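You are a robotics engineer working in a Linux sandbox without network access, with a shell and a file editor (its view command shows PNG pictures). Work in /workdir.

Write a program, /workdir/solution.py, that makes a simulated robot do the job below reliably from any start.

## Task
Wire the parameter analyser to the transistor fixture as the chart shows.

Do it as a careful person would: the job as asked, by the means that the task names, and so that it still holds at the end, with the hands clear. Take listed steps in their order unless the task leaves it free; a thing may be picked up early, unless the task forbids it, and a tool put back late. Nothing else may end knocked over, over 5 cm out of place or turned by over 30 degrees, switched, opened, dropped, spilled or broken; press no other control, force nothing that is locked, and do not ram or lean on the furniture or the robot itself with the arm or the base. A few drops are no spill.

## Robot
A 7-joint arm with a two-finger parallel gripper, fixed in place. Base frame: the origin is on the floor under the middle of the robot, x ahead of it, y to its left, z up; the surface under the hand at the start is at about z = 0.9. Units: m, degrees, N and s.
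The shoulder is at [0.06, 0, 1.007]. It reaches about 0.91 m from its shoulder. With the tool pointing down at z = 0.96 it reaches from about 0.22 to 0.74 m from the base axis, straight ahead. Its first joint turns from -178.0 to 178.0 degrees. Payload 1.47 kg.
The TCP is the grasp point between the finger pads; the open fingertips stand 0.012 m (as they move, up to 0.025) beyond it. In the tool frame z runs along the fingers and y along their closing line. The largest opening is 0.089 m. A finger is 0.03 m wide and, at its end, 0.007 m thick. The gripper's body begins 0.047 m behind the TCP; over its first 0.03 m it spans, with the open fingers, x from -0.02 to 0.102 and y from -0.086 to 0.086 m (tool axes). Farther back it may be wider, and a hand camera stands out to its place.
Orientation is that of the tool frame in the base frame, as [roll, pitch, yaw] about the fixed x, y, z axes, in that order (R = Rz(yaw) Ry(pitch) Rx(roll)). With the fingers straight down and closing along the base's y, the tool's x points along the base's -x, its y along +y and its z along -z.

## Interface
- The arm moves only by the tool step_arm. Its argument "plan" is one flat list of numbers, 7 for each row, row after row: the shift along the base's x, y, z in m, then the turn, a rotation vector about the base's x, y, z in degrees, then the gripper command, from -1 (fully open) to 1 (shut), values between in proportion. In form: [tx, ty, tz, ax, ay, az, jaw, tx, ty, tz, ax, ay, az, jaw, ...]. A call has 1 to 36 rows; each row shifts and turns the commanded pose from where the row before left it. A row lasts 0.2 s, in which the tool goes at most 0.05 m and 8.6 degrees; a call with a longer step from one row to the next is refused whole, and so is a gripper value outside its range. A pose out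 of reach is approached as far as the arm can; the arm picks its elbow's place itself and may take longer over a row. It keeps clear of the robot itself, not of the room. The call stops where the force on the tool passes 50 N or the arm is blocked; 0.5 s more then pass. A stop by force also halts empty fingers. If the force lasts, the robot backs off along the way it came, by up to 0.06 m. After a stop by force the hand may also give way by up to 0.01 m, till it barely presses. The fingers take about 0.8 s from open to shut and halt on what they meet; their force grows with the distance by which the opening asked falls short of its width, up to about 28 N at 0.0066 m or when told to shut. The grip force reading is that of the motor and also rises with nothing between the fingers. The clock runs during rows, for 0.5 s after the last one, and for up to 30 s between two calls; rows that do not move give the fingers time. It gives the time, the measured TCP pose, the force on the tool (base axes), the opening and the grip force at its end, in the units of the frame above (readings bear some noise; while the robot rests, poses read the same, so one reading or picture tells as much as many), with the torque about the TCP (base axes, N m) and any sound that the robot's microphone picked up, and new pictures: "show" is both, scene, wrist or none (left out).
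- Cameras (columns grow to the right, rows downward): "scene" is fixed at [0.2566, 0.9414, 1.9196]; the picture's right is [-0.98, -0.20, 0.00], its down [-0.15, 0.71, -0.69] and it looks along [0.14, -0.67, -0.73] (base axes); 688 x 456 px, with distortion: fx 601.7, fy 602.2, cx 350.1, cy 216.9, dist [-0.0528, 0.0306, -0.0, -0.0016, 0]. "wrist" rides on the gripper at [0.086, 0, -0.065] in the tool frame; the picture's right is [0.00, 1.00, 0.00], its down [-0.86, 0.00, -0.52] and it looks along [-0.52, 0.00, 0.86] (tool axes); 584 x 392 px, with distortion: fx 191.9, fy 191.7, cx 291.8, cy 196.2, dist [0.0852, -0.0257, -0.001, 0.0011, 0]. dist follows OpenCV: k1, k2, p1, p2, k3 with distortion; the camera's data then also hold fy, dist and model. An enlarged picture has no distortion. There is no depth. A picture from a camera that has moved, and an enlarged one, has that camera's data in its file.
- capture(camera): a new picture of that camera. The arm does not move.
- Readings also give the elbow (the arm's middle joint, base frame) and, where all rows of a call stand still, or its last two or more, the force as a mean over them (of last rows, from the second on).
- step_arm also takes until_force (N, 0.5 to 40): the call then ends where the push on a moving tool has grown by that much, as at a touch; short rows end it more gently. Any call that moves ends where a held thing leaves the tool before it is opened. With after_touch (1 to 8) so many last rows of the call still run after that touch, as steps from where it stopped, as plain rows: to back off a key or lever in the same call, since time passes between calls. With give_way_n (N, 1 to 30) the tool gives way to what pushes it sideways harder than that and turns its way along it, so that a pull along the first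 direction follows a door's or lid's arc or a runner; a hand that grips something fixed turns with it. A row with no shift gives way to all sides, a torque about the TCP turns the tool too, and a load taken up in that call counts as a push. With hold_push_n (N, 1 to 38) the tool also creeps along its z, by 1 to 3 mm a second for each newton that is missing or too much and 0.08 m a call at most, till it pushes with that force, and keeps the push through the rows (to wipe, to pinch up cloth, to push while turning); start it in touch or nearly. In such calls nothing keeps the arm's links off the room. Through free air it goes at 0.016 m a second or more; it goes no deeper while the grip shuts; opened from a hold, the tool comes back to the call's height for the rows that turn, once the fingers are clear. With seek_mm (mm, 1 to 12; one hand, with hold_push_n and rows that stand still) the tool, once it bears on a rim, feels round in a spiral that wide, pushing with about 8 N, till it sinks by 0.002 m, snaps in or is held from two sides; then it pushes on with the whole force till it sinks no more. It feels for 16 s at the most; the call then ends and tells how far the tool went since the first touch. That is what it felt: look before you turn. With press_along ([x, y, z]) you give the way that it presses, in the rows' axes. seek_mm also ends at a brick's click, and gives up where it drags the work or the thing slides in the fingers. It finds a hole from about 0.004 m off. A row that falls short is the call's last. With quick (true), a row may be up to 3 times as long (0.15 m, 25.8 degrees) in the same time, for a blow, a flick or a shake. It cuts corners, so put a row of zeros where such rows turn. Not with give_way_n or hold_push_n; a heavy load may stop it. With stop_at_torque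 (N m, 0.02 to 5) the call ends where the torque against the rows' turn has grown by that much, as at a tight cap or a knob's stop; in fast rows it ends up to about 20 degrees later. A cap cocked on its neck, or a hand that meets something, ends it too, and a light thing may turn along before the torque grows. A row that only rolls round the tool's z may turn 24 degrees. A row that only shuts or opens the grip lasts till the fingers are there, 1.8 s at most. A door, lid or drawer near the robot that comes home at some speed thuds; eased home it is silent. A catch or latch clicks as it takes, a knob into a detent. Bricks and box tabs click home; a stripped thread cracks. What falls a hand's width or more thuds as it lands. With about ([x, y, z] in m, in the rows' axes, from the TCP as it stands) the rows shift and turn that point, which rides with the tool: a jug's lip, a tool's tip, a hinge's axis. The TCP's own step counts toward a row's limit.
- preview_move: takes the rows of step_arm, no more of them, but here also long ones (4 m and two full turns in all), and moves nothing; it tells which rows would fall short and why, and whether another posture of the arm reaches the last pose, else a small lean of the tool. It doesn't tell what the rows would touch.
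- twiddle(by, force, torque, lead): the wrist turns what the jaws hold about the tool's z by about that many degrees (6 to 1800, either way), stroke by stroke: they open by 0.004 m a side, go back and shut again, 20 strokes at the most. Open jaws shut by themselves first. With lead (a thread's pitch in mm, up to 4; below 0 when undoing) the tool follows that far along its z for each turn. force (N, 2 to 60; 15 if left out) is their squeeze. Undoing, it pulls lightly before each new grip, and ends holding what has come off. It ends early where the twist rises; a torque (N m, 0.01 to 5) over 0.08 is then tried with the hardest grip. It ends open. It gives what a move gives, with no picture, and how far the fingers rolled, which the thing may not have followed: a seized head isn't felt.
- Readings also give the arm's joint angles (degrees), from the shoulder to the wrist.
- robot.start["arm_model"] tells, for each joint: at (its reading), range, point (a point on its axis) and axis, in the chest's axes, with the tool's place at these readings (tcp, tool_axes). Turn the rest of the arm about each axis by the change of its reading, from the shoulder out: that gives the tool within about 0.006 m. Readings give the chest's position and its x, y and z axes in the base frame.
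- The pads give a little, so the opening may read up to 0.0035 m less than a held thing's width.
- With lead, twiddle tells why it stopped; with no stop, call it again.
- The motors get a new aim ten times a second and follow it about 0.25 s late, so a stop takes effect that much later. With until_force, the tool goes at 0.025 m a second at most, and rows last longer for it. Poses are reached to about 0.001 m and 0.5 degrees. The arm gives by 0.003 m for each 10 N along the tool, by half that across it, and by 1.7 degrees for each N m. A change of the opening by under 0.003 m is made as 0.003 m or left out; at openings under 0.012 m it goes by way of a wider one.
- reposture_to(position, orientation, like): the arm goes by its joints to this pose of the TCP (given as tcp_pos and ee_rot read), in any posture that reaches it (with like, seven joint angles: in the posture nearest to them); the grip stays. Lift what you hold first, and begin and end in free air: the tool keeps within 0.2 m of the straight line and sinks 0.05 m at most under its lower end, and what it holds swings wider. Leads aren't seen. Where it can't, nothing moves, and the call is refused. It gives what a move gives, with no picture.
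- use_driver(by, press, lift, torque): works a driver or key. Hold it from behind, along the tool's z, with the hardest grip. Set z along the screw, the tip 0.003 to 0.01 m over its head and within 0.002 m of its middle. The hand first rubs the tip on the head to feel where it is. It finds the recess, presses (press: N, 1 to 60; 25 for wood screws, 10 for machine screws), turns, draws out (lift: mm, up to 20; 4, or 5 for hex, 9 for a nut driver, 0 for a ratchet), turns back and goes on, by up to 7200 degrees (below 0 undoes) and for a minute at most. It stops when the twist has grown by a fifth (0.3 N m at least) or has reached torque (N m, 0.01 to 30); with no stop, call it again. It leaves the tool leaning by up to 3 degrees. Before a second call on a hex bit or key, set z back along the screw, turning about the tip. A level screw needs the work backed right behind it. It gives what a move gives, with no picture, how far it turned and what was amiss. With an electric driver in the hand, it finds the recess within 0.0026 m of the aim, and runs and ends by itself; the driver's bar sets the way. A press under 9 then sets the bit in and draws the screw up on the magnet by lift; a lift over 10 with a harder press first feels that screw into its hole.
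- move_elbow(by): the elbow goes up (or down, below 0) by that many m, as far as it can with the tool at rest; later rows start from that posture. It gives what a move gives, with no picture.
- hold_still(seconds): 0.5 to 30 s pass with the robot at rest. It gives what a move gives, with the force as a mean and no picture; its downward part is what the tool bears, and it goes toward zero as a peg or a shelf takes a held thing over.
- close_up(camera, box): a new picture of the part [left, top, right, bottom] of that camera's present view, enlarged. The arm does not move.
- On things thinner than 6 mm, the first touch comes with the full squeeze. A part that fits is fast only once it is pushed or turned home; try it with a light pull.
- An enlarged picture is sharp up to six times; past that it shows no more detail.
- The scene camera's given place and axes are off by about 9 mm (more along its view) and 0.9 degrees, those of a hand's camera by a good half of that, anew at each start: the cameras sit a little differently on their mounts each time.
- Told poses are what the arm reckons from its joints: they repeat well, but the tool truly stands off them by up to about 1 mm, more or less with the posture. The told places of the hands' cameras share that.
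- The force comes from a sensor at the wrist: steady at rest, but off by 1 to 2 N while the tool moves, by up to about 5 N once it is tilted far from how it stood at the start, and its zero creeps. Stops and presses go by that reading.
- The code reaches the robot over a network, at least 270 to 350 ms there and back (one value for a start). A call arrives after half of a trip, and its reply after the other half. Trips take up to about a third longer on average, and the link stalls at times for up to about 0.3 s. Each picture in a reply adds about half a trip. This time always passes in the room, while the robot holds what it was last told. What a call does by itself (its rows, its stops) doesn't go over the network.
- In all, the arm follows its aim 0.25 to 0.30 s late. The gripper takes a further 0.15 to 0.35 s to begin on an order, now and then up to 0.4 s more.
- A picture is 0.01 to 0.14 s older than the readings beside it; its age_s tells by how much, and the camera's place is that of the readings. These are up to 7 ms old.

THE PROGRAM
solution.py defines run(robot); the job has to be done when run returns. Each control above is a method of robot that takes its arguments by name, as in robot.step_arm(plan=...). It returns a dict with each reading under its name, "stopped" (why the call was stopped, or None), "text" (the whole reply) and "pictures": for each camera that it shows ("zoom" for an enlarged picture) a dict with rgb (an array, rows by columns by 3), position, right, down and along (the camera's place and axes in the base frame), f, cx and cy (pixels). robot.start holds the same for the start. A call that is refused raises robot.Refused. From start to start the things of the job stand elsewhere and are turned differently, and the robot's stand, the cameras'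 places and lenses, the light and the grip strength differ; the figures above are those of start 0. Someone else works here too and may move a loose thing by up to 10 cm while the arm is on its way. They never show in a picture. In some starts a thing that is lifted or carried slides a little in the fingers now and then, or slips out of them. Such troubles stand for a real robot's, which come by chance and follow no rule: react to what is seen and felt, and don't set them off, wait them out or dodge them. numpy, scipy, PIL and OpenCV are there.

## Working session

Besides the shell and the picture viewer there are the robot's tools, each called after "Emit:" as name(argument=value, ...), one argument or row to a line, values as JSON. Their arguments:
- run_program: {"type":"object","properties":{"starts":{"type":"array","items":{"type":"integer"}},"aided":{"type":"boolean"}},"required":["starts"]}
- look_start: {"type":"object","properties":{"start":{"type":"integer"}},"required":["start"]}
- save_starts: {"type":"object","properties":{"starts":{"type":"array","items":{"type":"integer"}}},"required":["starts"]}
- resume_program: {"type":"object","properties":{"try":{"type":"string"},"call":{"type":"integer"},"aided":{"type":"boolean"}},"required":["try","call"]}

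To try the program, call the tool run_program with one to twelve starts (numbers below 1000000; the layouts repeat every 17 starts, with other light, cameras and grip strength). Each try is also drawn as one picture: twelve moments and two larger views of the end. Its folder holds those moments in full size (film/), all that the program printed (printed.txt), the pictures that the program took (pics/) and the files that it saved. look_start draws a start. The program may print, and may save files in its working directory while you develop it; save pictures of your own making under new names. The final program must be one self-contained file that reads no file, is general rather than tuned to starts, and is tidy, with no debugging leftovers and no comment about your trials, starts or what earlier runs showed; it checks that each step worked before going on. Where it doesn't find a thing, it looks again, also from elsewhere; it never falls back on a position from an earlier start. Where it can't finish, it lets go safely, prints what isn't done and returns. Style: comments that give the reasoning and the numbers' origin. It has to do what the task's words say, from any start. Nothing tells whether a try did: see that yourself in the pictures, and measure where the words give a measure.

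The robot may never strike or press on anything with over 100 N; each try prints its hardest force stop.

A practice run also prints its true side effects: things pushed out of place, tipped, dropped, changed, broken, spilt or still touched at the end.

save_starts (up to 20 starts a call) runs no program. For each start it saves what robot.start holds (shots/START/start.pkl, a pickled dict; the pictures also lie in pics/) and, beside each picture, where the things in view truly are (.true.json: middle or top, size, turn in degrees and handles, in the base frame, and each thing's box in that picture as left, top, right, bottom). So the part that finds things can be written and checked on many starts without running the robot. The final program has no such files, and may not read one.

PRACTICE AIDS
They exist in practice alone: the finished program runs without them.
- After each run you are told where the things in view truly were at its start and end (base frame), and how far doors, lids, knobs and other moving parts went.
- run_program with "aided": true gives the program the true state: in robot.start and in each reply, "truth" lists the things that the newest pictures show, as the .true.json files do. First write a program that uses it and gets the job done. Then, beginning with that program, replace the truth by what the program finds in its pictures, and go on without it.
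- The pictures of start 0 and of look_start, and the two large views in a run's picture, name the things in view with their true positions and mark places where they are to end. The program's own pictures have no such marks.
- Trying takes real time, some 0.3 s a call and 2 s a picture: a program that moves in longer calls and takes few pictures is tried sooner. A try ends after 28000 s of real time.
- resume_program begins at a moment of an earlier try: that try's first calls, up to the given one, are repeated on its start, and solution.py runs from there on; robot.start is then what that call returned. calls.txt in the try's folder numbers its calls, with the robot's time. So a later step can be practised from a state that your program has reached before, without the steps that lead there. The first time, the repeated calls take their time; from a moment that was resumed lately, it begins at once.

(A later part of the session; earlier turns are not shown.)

Emit:
run_program(
  starts=[180,168,144,163,181,154,150,145,143,148,149,153],
)

```text
start 180: the program ran to its end; ended at 620 s after 355 calls; force stops 0; side effects: none; picture: runs/060_start180/film.png
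truly, at the start (base frame, m): red lead middle [0.317, 0.044, 0.903]; red plug middle [0.28, 0.374, 0.906], turned 6.0 degrees; red plug middle [0.351, -0.286, 0.906], turned -176.0 degrees; orange lead middle [0.435, -0.097, 0.902]; orange plug middle [0.441, 0.234, 0.906], turned -1.0 degrees; orange plug middle [0.425, -0.429, 0.906], turned 179.0 degrees; blue lead middle [0.331, -0.005, 0.902]; blue plug middle [0.342, 0.315, 0.906], turned 4.0 degrees; blue plug middle [0.307, -0.322, 0.906], turned -172.0 degrees; green lead middle [0.408, 0.008, 0.903]; green plug middle [0.406, 0.339, 0.906], turned 2.0 degrees; green plug middle [0.373, -0.322, 0.907], turned 168.0 degrees; yellow lead middle [0.597, -0.082, 0.902]; yellow plug middle [0.541, 0.245, 0.906], turned 10.0 degrees; yellow plug middle [0.656, -0.409, 0.907], turned -170.0 degrees; black lead middle [0.384, -0.097, 0.902]
truly, at the end (base frame, m): red lead middle [0.369, 0.049, 0.904]; red plug middle [0.289, 0.352, 0.906], turned 32.0 degrees; red plug middle [0.351, -0.275, 0.906], turned 179.0 degrees; orange lead middle [0.435, -0.097, 0.902]; orange plug middle [0.441, 0.234, 0.906], turned -1.0 degrees; orange plug middle [0.425, -0.429, 0.906], turned 179.0 degrees; blue lead middle [0.499, -0.033, 0.926]; blue plug middle [0.365, 0.246, 0.906], turned 37.0 degrees; blue plug middle [0.626, -0.2, 0.968], turned 137.0 degrees; green lead middle [0.408, 0.008, 0.903]; green plug middle [0.406, 0.339, 0.906], turned 2.0 degrees; green plug middle [0.373, -0.322, 0.907], turned 168.0 degrees; yellow lead middle [0.547, -0.068, 0.902]; yellow plug middle [0.541, 0.249, 0.906], turned 15.0 degrees; yellow plug middle [0.603, -0.379, 0.906], turned -155.0 degrees; black lead middle [0.385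, -0.097, 0.902]
CAP

start 168: the program ran to its end; ended at 621 s after 326 calls; force stops 0; side effects: iv green lead b is still touched; picture: runs/060_start168/film.png
truly, at the start (base frame, m): red lead middle [0.379, -0.091, 0.902]; red plug middle [0.384, 0.241, 0.906], turned -1.0 degrees; red plug middle [0.374, -0.423, 0.906], turned 179.0 degrees; orange lead middle [0.501, -0.15, 0.902]; orange plug middle [0.517, 0.181, 0.906], turned -4.0 degrees; orange plug middle [0.472, -0.48, 0.906], turned 174.0 degrees; blue lead middle [0.442, -0.002, 0.902]; blue plug middle [0.415, 0.328, 0.906], turned 8.0 degrees; blue plug middle [0.399, -0.325, 0.907], turned 157.0 degrees; green lead middle [0.497, -0.072, 0.903]; green plug middle [0.491, 0.26, 0.906], turned 0.0 degrees; green plug middle [0.5, -0.402, 0.906], turned 168.0 degrees; yellow lead middle [0.587, -0.105, 0.902]; yellow plug middle [0.593, 0.227, 0.906], turned -1.0 degrees; yellow plug middle [0.584, -0.437, 0.906], turned 179.0 degrees; black lead middle [0.412, -0.123, 0.902]
truly, at the end (base frame, m): red lead middle [0.379, -0.091, 0.902]; red plug middle [0.384, 0.241, 0.906], turned -1.0 degrees; red plug middle [0.374, -0.423, 0.906], turned 179.0 degrees; orange lead middle [0.5, -0.15, 0.902]; orange plug middle [0.517, 0.181, 0.906], turned -4.0 degrees; orange plug middle [0.472, -0.48, 0.906], turned 174.0 degrees; blue lead middle [0.442, -0.002, 0.902]; blue plug middle [0.415, 0.328, 0.906], turned 8.0 degrees; blue plug middle [0.399, -0.325, 0.907], turned 157.0 degrees; green lead middle [0.511, -0.01, 0.951]; green plug middle [0.49, 0.279, 0.906], turned 4.0 degrees; green plug middle [0.538, -0.209, 1.024], turned 118.0 degrees; yellow lead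 middle [0.633, -0.15, 0.961]; yellow plug middle [0.675, 0.042, 0.983], turned 67.0 degrees; yellow plug middle [0.661, -0.323, 0.968], turned 107.0 degrees; black lead middle [0.412, -0.123, 0.902]
CAP

start 144: the program ran to its end; ended at 621 s after 347 calls; force stops 0; side effects: iv white lead b is still touched; picture: runs/060_start144/film.png
truly, at the start (base frame, m): red lead middle [0.415, 0.163, 0.902]; red plug middle [0.455, 0.493, 0.906], turned -8.0 degrees; red plug middle [0.386, -0.167, 0.906], turned 173.0 degrees; orange lead middle [0.487, 0.0, 0.902]; orange plug middle [0.51, 0.317, 0.906], turned -31.0 degrees; orange plug middle [0.474, -0.328, 0.906], turned 176.0 degrees; blue lead middle [0.374, -0.015, 0.902]; blue plug middle [0.398, 0.315, 0.906], turned -4.0 degrees; blue plug middle [0.351, -0.345, 0.906], turned 177.0 degrees; green lead middle [0.495, 0.168, 0.903]; green plug middle [0.55, 0.495, 0.906], turned -8.0 degrees; green plug middle [0.452, -0.159, 0.906], turned 171.0 degrees; yellow lead middle [0.591, 0.017, 0.902]; yellow plug middle [0.588, 0.349, 0.906], turned 1.0 degrees; yellow plug middle [0.596, -0.315, 0.906], turned -179.0 degrees; black lead middle [0.343, 0.129, 0.902]
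truly, at the end (base frame, m): red lead middle [0.415, 0.163, 0.902]; red plug middle [0.455, 0.493, 0.906], turned -8.0 degrees; red plug middle [0.386, -0.167, 0.906], turned 173.0 degrees; orange lead middle [0.488, 0.0, 0.902]; orange plug middle [0.51, 0.319, 0.906], turned -27.0 degrees; orange plug middle [0.474, -0.328, 0.906], turned 176.0 degrees; blue lead middle [0.374, -0.015, 0.902]; blue plug middle [0.351, -0.345, 0.906], turned 177.0 degrees; green lead middle [0.494, 0.168, 0.903]; green plug middle [0.55, 0.495, 0.906], turned -8.0 degrees; green plug middle [0.452, -0.159, 0.906], turned 171.0 degrees; yellow lead middle [0.645, -0.013, 0.961]; yellow plug middle [0.675, 0.192, 0.983], turned 69.0 degrees; yellow plug middle [0.67, -0.191, 0.968], turned 107.0 degrees; black lead middle [0.343, 0.129, 0.902]; black plug middle [0.321, -0.202, 0.906], turned 176.0 degrees
CAP

start 163: the program ran to its end; ended at 621 s after 354 calls; force stops 1, the hardest at 50 N; side effects: none; picture: runs/060_start163/film.png
truly, at the start (base frame, m): red lead middle [0.317, 0.044, 0.903]; red plug middle [0.28, 0.374, 0.906], turned 6.0 degrees; red plug middle [0.351, -0.286, 0.906], turned -176.0 degrees; orange lead middle [0.435, -0.097, 0.902]; orange plug middle [0.441, 0.234, 0.906], turned -1.0 degrees; orange plug middle [0.425, -0.429, 0.906], turned 179.0 degrees; blue lead middle [0.331, -0.005, 0.902]; blue plug middle [0.342, 0.315, 0.906], turned 4.0 degrees; blue plug middle [0.307, -0.322, 0.906], turned -172.0 degrees; green lead middle [0.408, 0.008, 0.903]; green plug middle [0.406, 0.339, 0.906], turned 2.0 degrees; green plug middle [0.373, -0.322, 0.907], turned 168.0 degrees; yellow lead middle [0.597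, -0.082, 0.902]; yellow plug middle [0.541, 0.245, 0.906], turned 10.0 degrees; yellow plug middle [0.656, -0.409, 0.907], turned -170.0 degrees; black lead middle [0.384, -0.097, 0.902]
truly, at the end (base frame, m): red lead middle [0.369, 0.049, 0.904]; red plug middle [0.29, 0.352, 0.906], turned 32.0 degrees; red plug middle [0.35, -0.275, 0.906], turned 179.0 degrees; orange lead middle [0.435, -0.097, 0.902]; orange plug middle [0.441, 0.234, 0.906], turned -1.0 degrees; orange plug middle [0.425, -0.429, 0.906], turned 179.0 degrees; blue lead middle [0.501, -0.026, 0.925]; blue plug middle [0.363, 0.254, 0.906], turned 47.0 degrees; blue plug middle [0.63, -0.198, 0.968], turned 135.0 degrees; green lead middle [0.408, 0.008, 0.903]; green plug middle [0.406, 0.339, 0.906], turned 2.0 degrees; green plug middle [0.373, -0.322, 0.907], turned 168.0 degrees; yellow lead middle [0.552, -0.069, 0.902]; yellow plug middle [0.54, 0.254, 0.906], turned 16.0 degrees; yellow plug middle [0.608, -0.381, 0.906], turned -151.0 degrees; black lead middle [0.385, -0.097, 0.902]
CAP

start 181: the program ran to its end; ended at 627 s after 335 calls; force stops 0; side effects: none; picture: runs/060_start181/film.png
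truly, at the start (base frame, m): red lead middle [0.374, 0.103, 0.902]; red plug middle [0.386, 0.435, 0.906], turned -2.0 degrees; red plug middle [0.363, -0.229, 0.906], turned 178.0 degrees; orange lead middle [0.499, -0.031, 0.902]; orange plug middle [0.494, 0.298, 0.906], turned -7.0 degrees; orange plug middle [0.503, -0.363, 0.906], turned -179.0 degrees; blue lead middle [0.332, 0.026, 0.902]; blue plug middle [0.329, 0.358, 0.906], turned 0.0 degrees; blue plug middle [0.332, -0.306, 0.906], turned -180.0 degrees; green lead middle [0.489, 0.059, 0.904]; green plug middle [0.477, 0.387, 0.906], turned 0.0 degrees; green plug middle [0.477, -0.269, 0.906], turned 180.0 degrees; yellow lead middle [0.631, -0.056, 0.902]; yellow plug middle [0.597, 0.274, 0.906], turned 6.0 degrees; yellow plug middle [0.668, -0.386, 0.906], turned -174.0 degrees; black lead middle [0.481, 0.111, 0.904]
truly, at the end (base frame, m): red lead middle [0.38, 0.103, 0.902]; red plug middle [0.386, 0.434, 0.906], turned 4.0 degrees; red plug middle [0.363, -0.229, 0.906], turned 178.0 degrees; orange lead middle [0.499, -0.031, 0.902]; orange plug middle [0.494, 0.298, 0.906], turned -7.0 degrees; orange plug middle [0.503, -0.363, 0.906], turned -179.0 degrees; blue lead middle [0.629, 0.017, 0.963]; blue plug middle [0.682, 0.215, 0.983], turned 73.0 degrees; blue plug middle [0.679, -0.145, 0.968], turned 122.0 degrees; green lead middle [0.489, 0.059, 0.904]; green plug middle [0.477, 0.387, 0.906], turned -1.0 degrees; green plug middle [0.477, -0.269, 0.906], turned 180.0 degrees; yellow lead middle [0.534, -0.024, 0.904]; yellow plug middle [0.448, 0.267, 0.907], turned 27.0 degrees; yellow plug middle [0.543, -0.334, 0.906], turned -157.0 degrees; black lead middle [0.481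, 0.111, 0.904]
CAP

start 154: the program ran to its end; ended at 625 s after 338 calls; force stops 0; side effects: none; picture: runs/060_start154/film.png
truly, at the start (base frame, m): red lead middle [0.335, -0.086, 0.902]; red plug middle [0.334, 0.246, 0.906], turned 0.0 degrees; red plug middle [0.335, -0.418, 0.906], turned -180.0 degrees; orange lead middle [0.545, 0.034, 0.902]; orange plug middle [0.536, 0.366, 0.906], turned 1.0 degrees; orange plug middle [0.55, -0.298, 0.906], turned -179.0 degrees; blue lead middle [0.289, 0.002, 0.902]; blue plug middle [0.299, 0.334, 0.906], turned -2.0 degrees; blue plug middle [0.276, -0.33, 0.906], turned 178.0 degrees; green lead middle [0.382, 0.056, 0.903]; green plug middle [0.396, 0.386, 0.906], turned -4.0 degrees; green plug middle [0.358, -0.274, 0.906], turned 174.0 degrees; yellow lead middle [0.523, -0.065, 0.902]; yellow plug middle [0.524, 0.267, 0.906], turned 0.0 degrees; yellow plug middle [0.524, -0.397, 0.906], turned -180.0 degrees; black lead middle [0.402, -0.087, 0.902]
truly, at the end (base frame, m): red lead middle [0.335, -0.086, 0.902]; red plug middle [0.334, 0.246, 0.906], turned 0.0 degrees; red plug middle [0.335, -0.418, 0.906], turned -180.0 degrees; orange lead middle [0.568, 0.022, 0.969]; orange plug middle [0.625, 0.206, 0.983], turned 70.0 degrees; orange plug middle [0.625, -0.096, 0.968], turned 113.0 degrees; blue lead middle [0.289, 0.002, 0.902]; blue plug middle [0.299, 0.334, 0.906], turned -2.0 degrees; blue plug middle [0.276, -0.33, 0.906], turned 178.0 degrees; green lead middle [0.382, 0.056, 0.903]; green plug middle [0.396, 0.386, 0.906], turned -4.0 degrees; green plug middle [0.358, -0.274, 0.906], turned 174.0 degrees; yellow lead middle [0.573, -0.074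, 0.963]; yellow plug middle [0.625, 0.092, 0.983], turned 67.0 degrees; yellow plug middle [0.625, -0.286, 0.968], turned 109.0 degrees; black lead middle [0.402, -0.087, 0.902]
CAP

start 150: the program ran to its end; ended at 623 s after 336 calls; force stops 3, the hardest at 50 N; side effects: iv blue lead a is still touched; picture: runs/060_start150/film.png
truly, at the start (base frame, m): red lead middle [0.38, 0.039, 0.902]; red plug middle [0.384, 0.371, 0.906], turned -1.0 degrees; red plug middle [0.376, -0.293, 0.906], turned 179.0 degrees; orange lead middle [0.501, -0.05, 0.902]; orange plug middle [0.517, 0.281, 0.906], turned -4.0 degrees; orange plug middle [0.483, -0.382, 0.906], turned 177.0 degrees; blue lead middle [0.347, -0.003, 0.902]; blue plug middle [0.346, 0.329, 0.906], turned 0.0 degrees; blue plug middle [0.344, -0.335, 0.906], turned 180.0 degrees; green lead middle [0.487, 0.116, 0.902]; green plug middle [0.521, 0.447, 0.906], turned -4.0 degrees; green plug middle [0.453, -0.214, 0.906], turned 174.0 degrees; yellow lead middle [0.65, -0.013, 0.902]; yellow plug middle [0.596, 0.314, 0.906], turned 10.0 degrees; black lead middle [0.464, 0.044, 0.902]; black plug middle [0.505, 0.373, 0.906], turned -6.0 degrees
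truly, at the end (base frame, m): red lead middle [0.382, 0.039, 0.902]; red plug middle [0.385, 0.37, 0.906], turned 5.0 degrees; red plug middle [0.376, -0.293, 0.906], turned 179.0 degrees; orange lead middle [0.501, -0.05, 0.902]; orange plug middle [0.517, 0.282, 0.906], turned -4.0 degrees; blue lead middle [0.604, 0.079, 0.951]; blue plug middle [0.415, 0.267, 0.964], turned 51.0 degrees; blue plug middle [0.677, -0.145, 0.97], turned 121.0 degrees; green lead middle [0.487, 0.116, 0.902]; green plug middle [0.521, 0.447, 0.906], turned -4.0 degrees; green plug middle [0.453, -0.214, 0.906], turned 174.0 degrees; yellow lead middle [0.643, 0.008, 0.902]; yellow plug middle [0.593, 0.333, 0.906], turned 17.0 degrees; black lead middle [0.464, 0.044, 0.902]; black plug middle [0.505, 0.373, 0.906], turned -6.0 degrees; black plug middle [0.425, -0.286, 0.906], turned 173.0 degrees
CAP

start 145: the program ran to its end; ended at 625 s after 351 calls; force stops 0; side effects: iv orange lead b is still touched; picture: runs/060_start145/film.png
truly, at the start (base frame, m): red lead middle [0.404, -0.11, 0.903]; red plug middle [0.39, 0.217, 0.906], turned -7.0 degrees; red plug middle [0.415, -0.438, 0.906], turned -169.0 degrees; orange lead middle [0.469, 0.076, 0.902]; orange plug middle [0.468, 0.408, 0.906], turned 0.0 degrees; orange plug middle [0.468, -0.256, 0.906], turned 180.0 degrees; blue lead middle [0.285, -0.101, 0.902]; blue plug middle [0.282, 0.231, 0.906], turned 0.0 degrees; blue plug middle [0.286, -0.433, 0.906], turned -180.0 degrees; green lead middle [0.383, -0.004, 0.904]; green plug middle [0.334, 0.324, 0.906], turned 9.0 degrees; green plug middle [0.429, -0.333, 0.906], turned -175.0 degrees; yellow lead middle [0.538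, 0.015, 0.902]; yellow plug middle [0.541, 0.347, 0.906], turned 0.0 degrees; yellow plug middle [0.538, -0.317, 0.906], turned 180.0 degrees; black lead middle [0.397, 0.022, 0.902]
truly, at the end (base frame, m): red lead middle [0.404, -0.11, 0.903]; red plug middle [0.39, 0.217, 0.906], turned -7.0 degrees; red plug middle [0.415, -0.438, 0.906], turned -169.0 degrees; orange lead middle [0.574, 0.045, 0.991]; orange plug middle [0.625, 0.206, 0.983], turned 70.0 degrees; orange plug middle [0.625, -0.095, 1.053], turned 110.0 degrees; blue lead middle [0.285, -0.101, 0.902]; blue plug middle [0.282, 0.231, 0.906], turned 0.0 degrees; blue plug middle [0.286, -0.433, 0.906], turned -180.0 degrees; green lead middle [0.383, -0.004, 0.904]; green plug middle [0.334, 0.324, 0.906], turned 9.0 degrees; green plug middle [0.429, -0.333, 0.906], turned -175.0 degrees; yellow lead middle [0.597, -0.099, 0.966]; yellow plug middle [0.625, 0.092, 0.983], turned 69.0 degrees; yellow plug middle [0.625, -0.286, 0.968], turned 110.0 degrees; black lead middle [0.396, 0.021, 0.902]
CAP

start 143: the program ran to its end; ended at 622 s after 364 calls; force stops 0; side effects: none; picture: runs/060_start143/film.png
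truly, at the start (base frame, m): red lead middle [0.401, -0.018, 0.902]; red plug middle [0.408, 0.314, 0.906], turned -1.0 degrees; red plug middle [0.395, -0.35, 0.906], turned 179.0 degrees; orange lead middle [0.476, -0.001, 0.905]; orange plug middle [0.494, 0.32, 0.906], turned -23.0 degrees; orange plug middle [0.462, -0.327, 0.906], turned -179.0 degrees; blue lead middle [0.354, 0.055, 0.903]; blue plug middle [0.364, 0.386, 0.909], turned 6.0 degrees; blue plug middle [0.341, -0.276, 0.906], turned 178.0 degrees; green lead middle [0.495, 0.104, 0.903]; green plug middle [0.512, 0.433, 0.906], turned 1.0 degrees; green plug middle [0.488, -0.226, 0.906], turned -179.0 degrees; yellow lead middle [0.58, 0.066, 0.902]; yellow plug middle [0.576, 0.398, 0.906], turned 1.0 degrees; yellow plug middle [0.587, -0.266, 0.906], turned -179.0 degrees; black lead middle [0.354, 0.128, 0.903]
truly, at the end (base frame, m): red lead middle [0.401, -0.018, 0.902]; red plug middle [0.408, 0.314, 0.906], turned -1.0 degrees; red plug middle [0.395, -0.35, 0.906], turned 179.0 degrees; orange lead middle [0.539, 0.08, 0.931]; orange plug middle [0.494, 0.326, 0.906], turned -17.0 degrees; orange plug middle [0.67, -0.004, 0.968], turned 111.0 degrees; blue lead middle [0.354, 0.055, 0.903]; blue plug middle [0.364, 0.386, 0.909], turned 6.0 degrees; blue plug middle [0.341, -0.276, 0.906], turned 178.0 degrees; green lead middle [0.499, 0.104, 0.903]; green plug middle [0.512, 0.434, 0.906], turned 1.0 degrees; green plug middle [0.489, -0.225, 0.906], turned 171.0 degrees; yellow lead middle [0.65, -0.005, 0.966]; yellow plug middle [0.675, 0.192, 0.983], turned 68.0 degrees; yellow plug middle [0.673, -0.194, 0.968], turned 112.0 degrees; black lead middle [0.354, 0.128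, 0.903]
CAP

start 148: the program ran to its end; ended at 623 s after 325 calls; force stops 0; side effects: none; picture: runs/060_start148/film.png
truly, at the start (base frame, m): red lead middle [0.286, 0.089, 0.902]; red plug middle [0.302, 0.42, 0.906], turned 0.0 degrees; red plug middle [0.273, -0.242, 0.906], turned 178.0 degrees; orange lead middle [0.446, 0.013, 0.903]; orange plug middle [0.456, 0.338, 0.906], turned 11.0 degrees; orange plug middle [0.447, -0.314, 0.906], turned 177.0 degrees; blue lead middle [0.28, 0.07, 0.903]; blue plug middle [0.27, 0.398, 0.906], turned -11.0 degrees; blue plug middle [0.303, -0.26, 0.906], turned -177.0 degrees; green lead middle [0.379, 0.112, 0.902]; green plug middle [0.349, 0.44, 0.906], turned 12.0 degrees; green plug middle [0.397, -0.219, 0.906], turned -176.0 degrees; yellow lead middle [0.512, 0.101, 0.902]; yellow plug middle [0.505, 0.432, 0.906], turned 1.0 degrees; yellow plug middle [0.521, -0.231, 0.906], turned -179.0 degrees; black lead middle [0.369, -0.064, 0.902]
truly, at the end (base frame, m): red lead middle [0.286, 0.089, 0.902]; red plug middle [0.302, 0.42, 0.906], turned 0.0 degrees; red plug middle [0.273, -0.242, 0.906], turned 178.0 degrees; orange lead middle [0.552, 0.138, 0.962]; orange plug middle [0.625, 0.256, 0.983], turned 69.0 degrees; orange plug middle [0.614, -0.022, 0.968], turned 112.0 degrees; blue lead middle [0.28, 0.07, 0.903]; blue plug middle [0.27, 0.398, 0.906], turned -11.0 degrees; blue plug middle [0.303, -0.26, 0.906], turned -177.0 degrees; green lead middle [0.379, 0.112, 0.902]; green plug middle [0.349, 0.44, 0.906], turned 12.0 degrees; green plug middle [0.397, -0.219, 0.906], turned -176.0 degrees; yellow lead middle [0.586, -0.034, 0.968]; yellow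 plug middle [0.625, 0.142, 0.983], turned 66.0 degrees; yellow plug middle [0.616, -0.212, 0.968], turned 113.0 degrees; black lead middle [0.369, -0.064, 0.902]
CAP

start 149: the program ran to its end; ended at 623 s after 343 calls; force stops 0; side effects: none; picture: runs/060_start149/film.png
truly, at the start (base frame, m): red lead middle [0.343, -0.062, 0.902]; red plug middle [0.332, 0.27, 0.906], turned 2.0 degrees; red plug middle [0.355, -0.394, 0.906], turned -178.0 degrees; orange lead middle [0.405, 0.095, 0.902]; orange plug middle [0.363, 0.424, 0.906], turned 7.0 degrees; orange plug middle [0.45, -0.233, 0.906], turned -178.0 degrees; blue lead middle [0.296, -0.004, 0.902]; blue plug middle [0.273, 0.327, 0.906], turned 4.0 degrees; blue plug middle [0.316, -0.335, 0.906], turned -176.0 degrees; green lead middle [0.441, 0.016, 0.904]; green plug middle [0.464, 0.339, 0.906], turned -4.0 degrees; green plug middle [0.418, -0.303, 0.906], turned -172.0 degrees; yellow lead middle [0.542, -0.03, 0.902]; yellow plug middle [0.536, 0.301, 0.906], turned 1.0 degrees; yellow plug middle [0.551, -0.362, 0.906], turned -179.0 degrees; black lead middle [0.457, -0.029, 0.903]
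truly, at the end (base frame, m): red lead middle [0.343, -0.062, 0.902]; red plug middle [0.332, 0.27, 0.906], turned 2.0 degrees; red plug middle [0.355, -0.394, 0.906], turned -178.0 degrees; orange lead middle [0.404, 0.095, 0.902]; orange plug middle [0.363, 0.424, 0.906], turned 7.0 degrees; orange plug middle [0.449, -0.233, 0.906], turned -177.0 degrees; blue lead middle [0.296, -0.004, 0.902]; blue plug middle [0.273, 0.327, 0.906], turned 4.0 degrees; blue plug middle [0.316, -0.335, 0.906], turned -176.0 degrees; green lead middle [0.542, 0.036, 0.964]; green plug middle [0.625, 0.18, 0.983], turned 159.0 degrees; green plug middle [0.625, -0.084, 0.968], turned 112.0 degrees; yellow lead middle [0.593, -0.048, 0.967]; yellow plug middle [0.625, 0.142, 0.983], turned 69.0 degrees; yellow plug middle [0.625, -0.236, 0.968], turned 112.0 degrees; black lead middle [0.528, -0.081, 0.94]
CAP

start 153: the program ran to its end; ended at 621 s after 340 calls; force stops 0; side effects: none; picture: runs/060_start153/film.png
truly, at the start (base frame, m): red lead middle [0.335, -0.083, 0.902]; red plug middle [0.328, 0.249, 0.906], turned 1.0 degrees; red plug middle [0.341, -0.415, 0.906], turned -179.0 degrees; orange lead middle [0.477, -0.117, 0.902]; orange plug middle [0.453, 0.214, 0.906], turned 4.0 degrees; orange plug middle [0.498, -0.448, 0.906], turned -176.0 degrees; blue lead middle [0.288, -0.068, 0.902]; blue plug middle [0.29, 0.265, 0.906], turned -1.0 degrees; blue plug middle [0.283, -0.399, 0.906], turned 179.0 degrees; green lead middle [0.396, 0.073, 0.903]; green plug middle [0.355, 0.392, 0.906], turned -11.0 degrees; green plug middle [0.422, -0.252, 0.906], turned -174.0 degrees; yellow lead middle [0.56, 0.053, 0.903]; yellow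 plug middle [0.582, 0.384, 0.906], turned -3.0 degrees; yellow plug middle [0.546, -0.276, 0.906], turned -178.0 degrees; black lead middle [0.384, -0.002, 0.902]
truly, at the end (base frame, m): red lead middle [0.379, -0.076, 0.904]; red plug middle [0.424, 0.25, 0.907], turned -74.0 degrees; red plug middle [0.341, -0.405, 0.906], turned -179.0 degrees; orange lead middle [0.477, -0.117, 0.902]; orange plug middle [0.453, 0.214, 0.906], turned 4.0 degrees; orange plug middle [0.498, -0.448, 0.906], turned -176.0 degrees; blue lead middle [0.591, 0.002, 0.961]; blue plug middle [0.638, 0.174, 0.983], turned -24.0 degrees; blue plug middle [0.641, -0.213, 0.969], turned 129.0 degrees; green lead middle [0.396, 0.072, 0.903]; green plug middle [0.355, 0.392, 0.906], turned -10.0 degrees; green plug middle [0.422, -0.253, 0.906], turned -174.0 degrees; yellow lead middle [0.556, 0.056, 0.903]; yellow plug middle [0.582, 0.386, 0.906], turned 0.0 degrees; yellow plug middle [0.545, -0.274, 0.906], turned -176.0 degrees; black lead middle [0.384, -0.002, 0.902]
CAP
```

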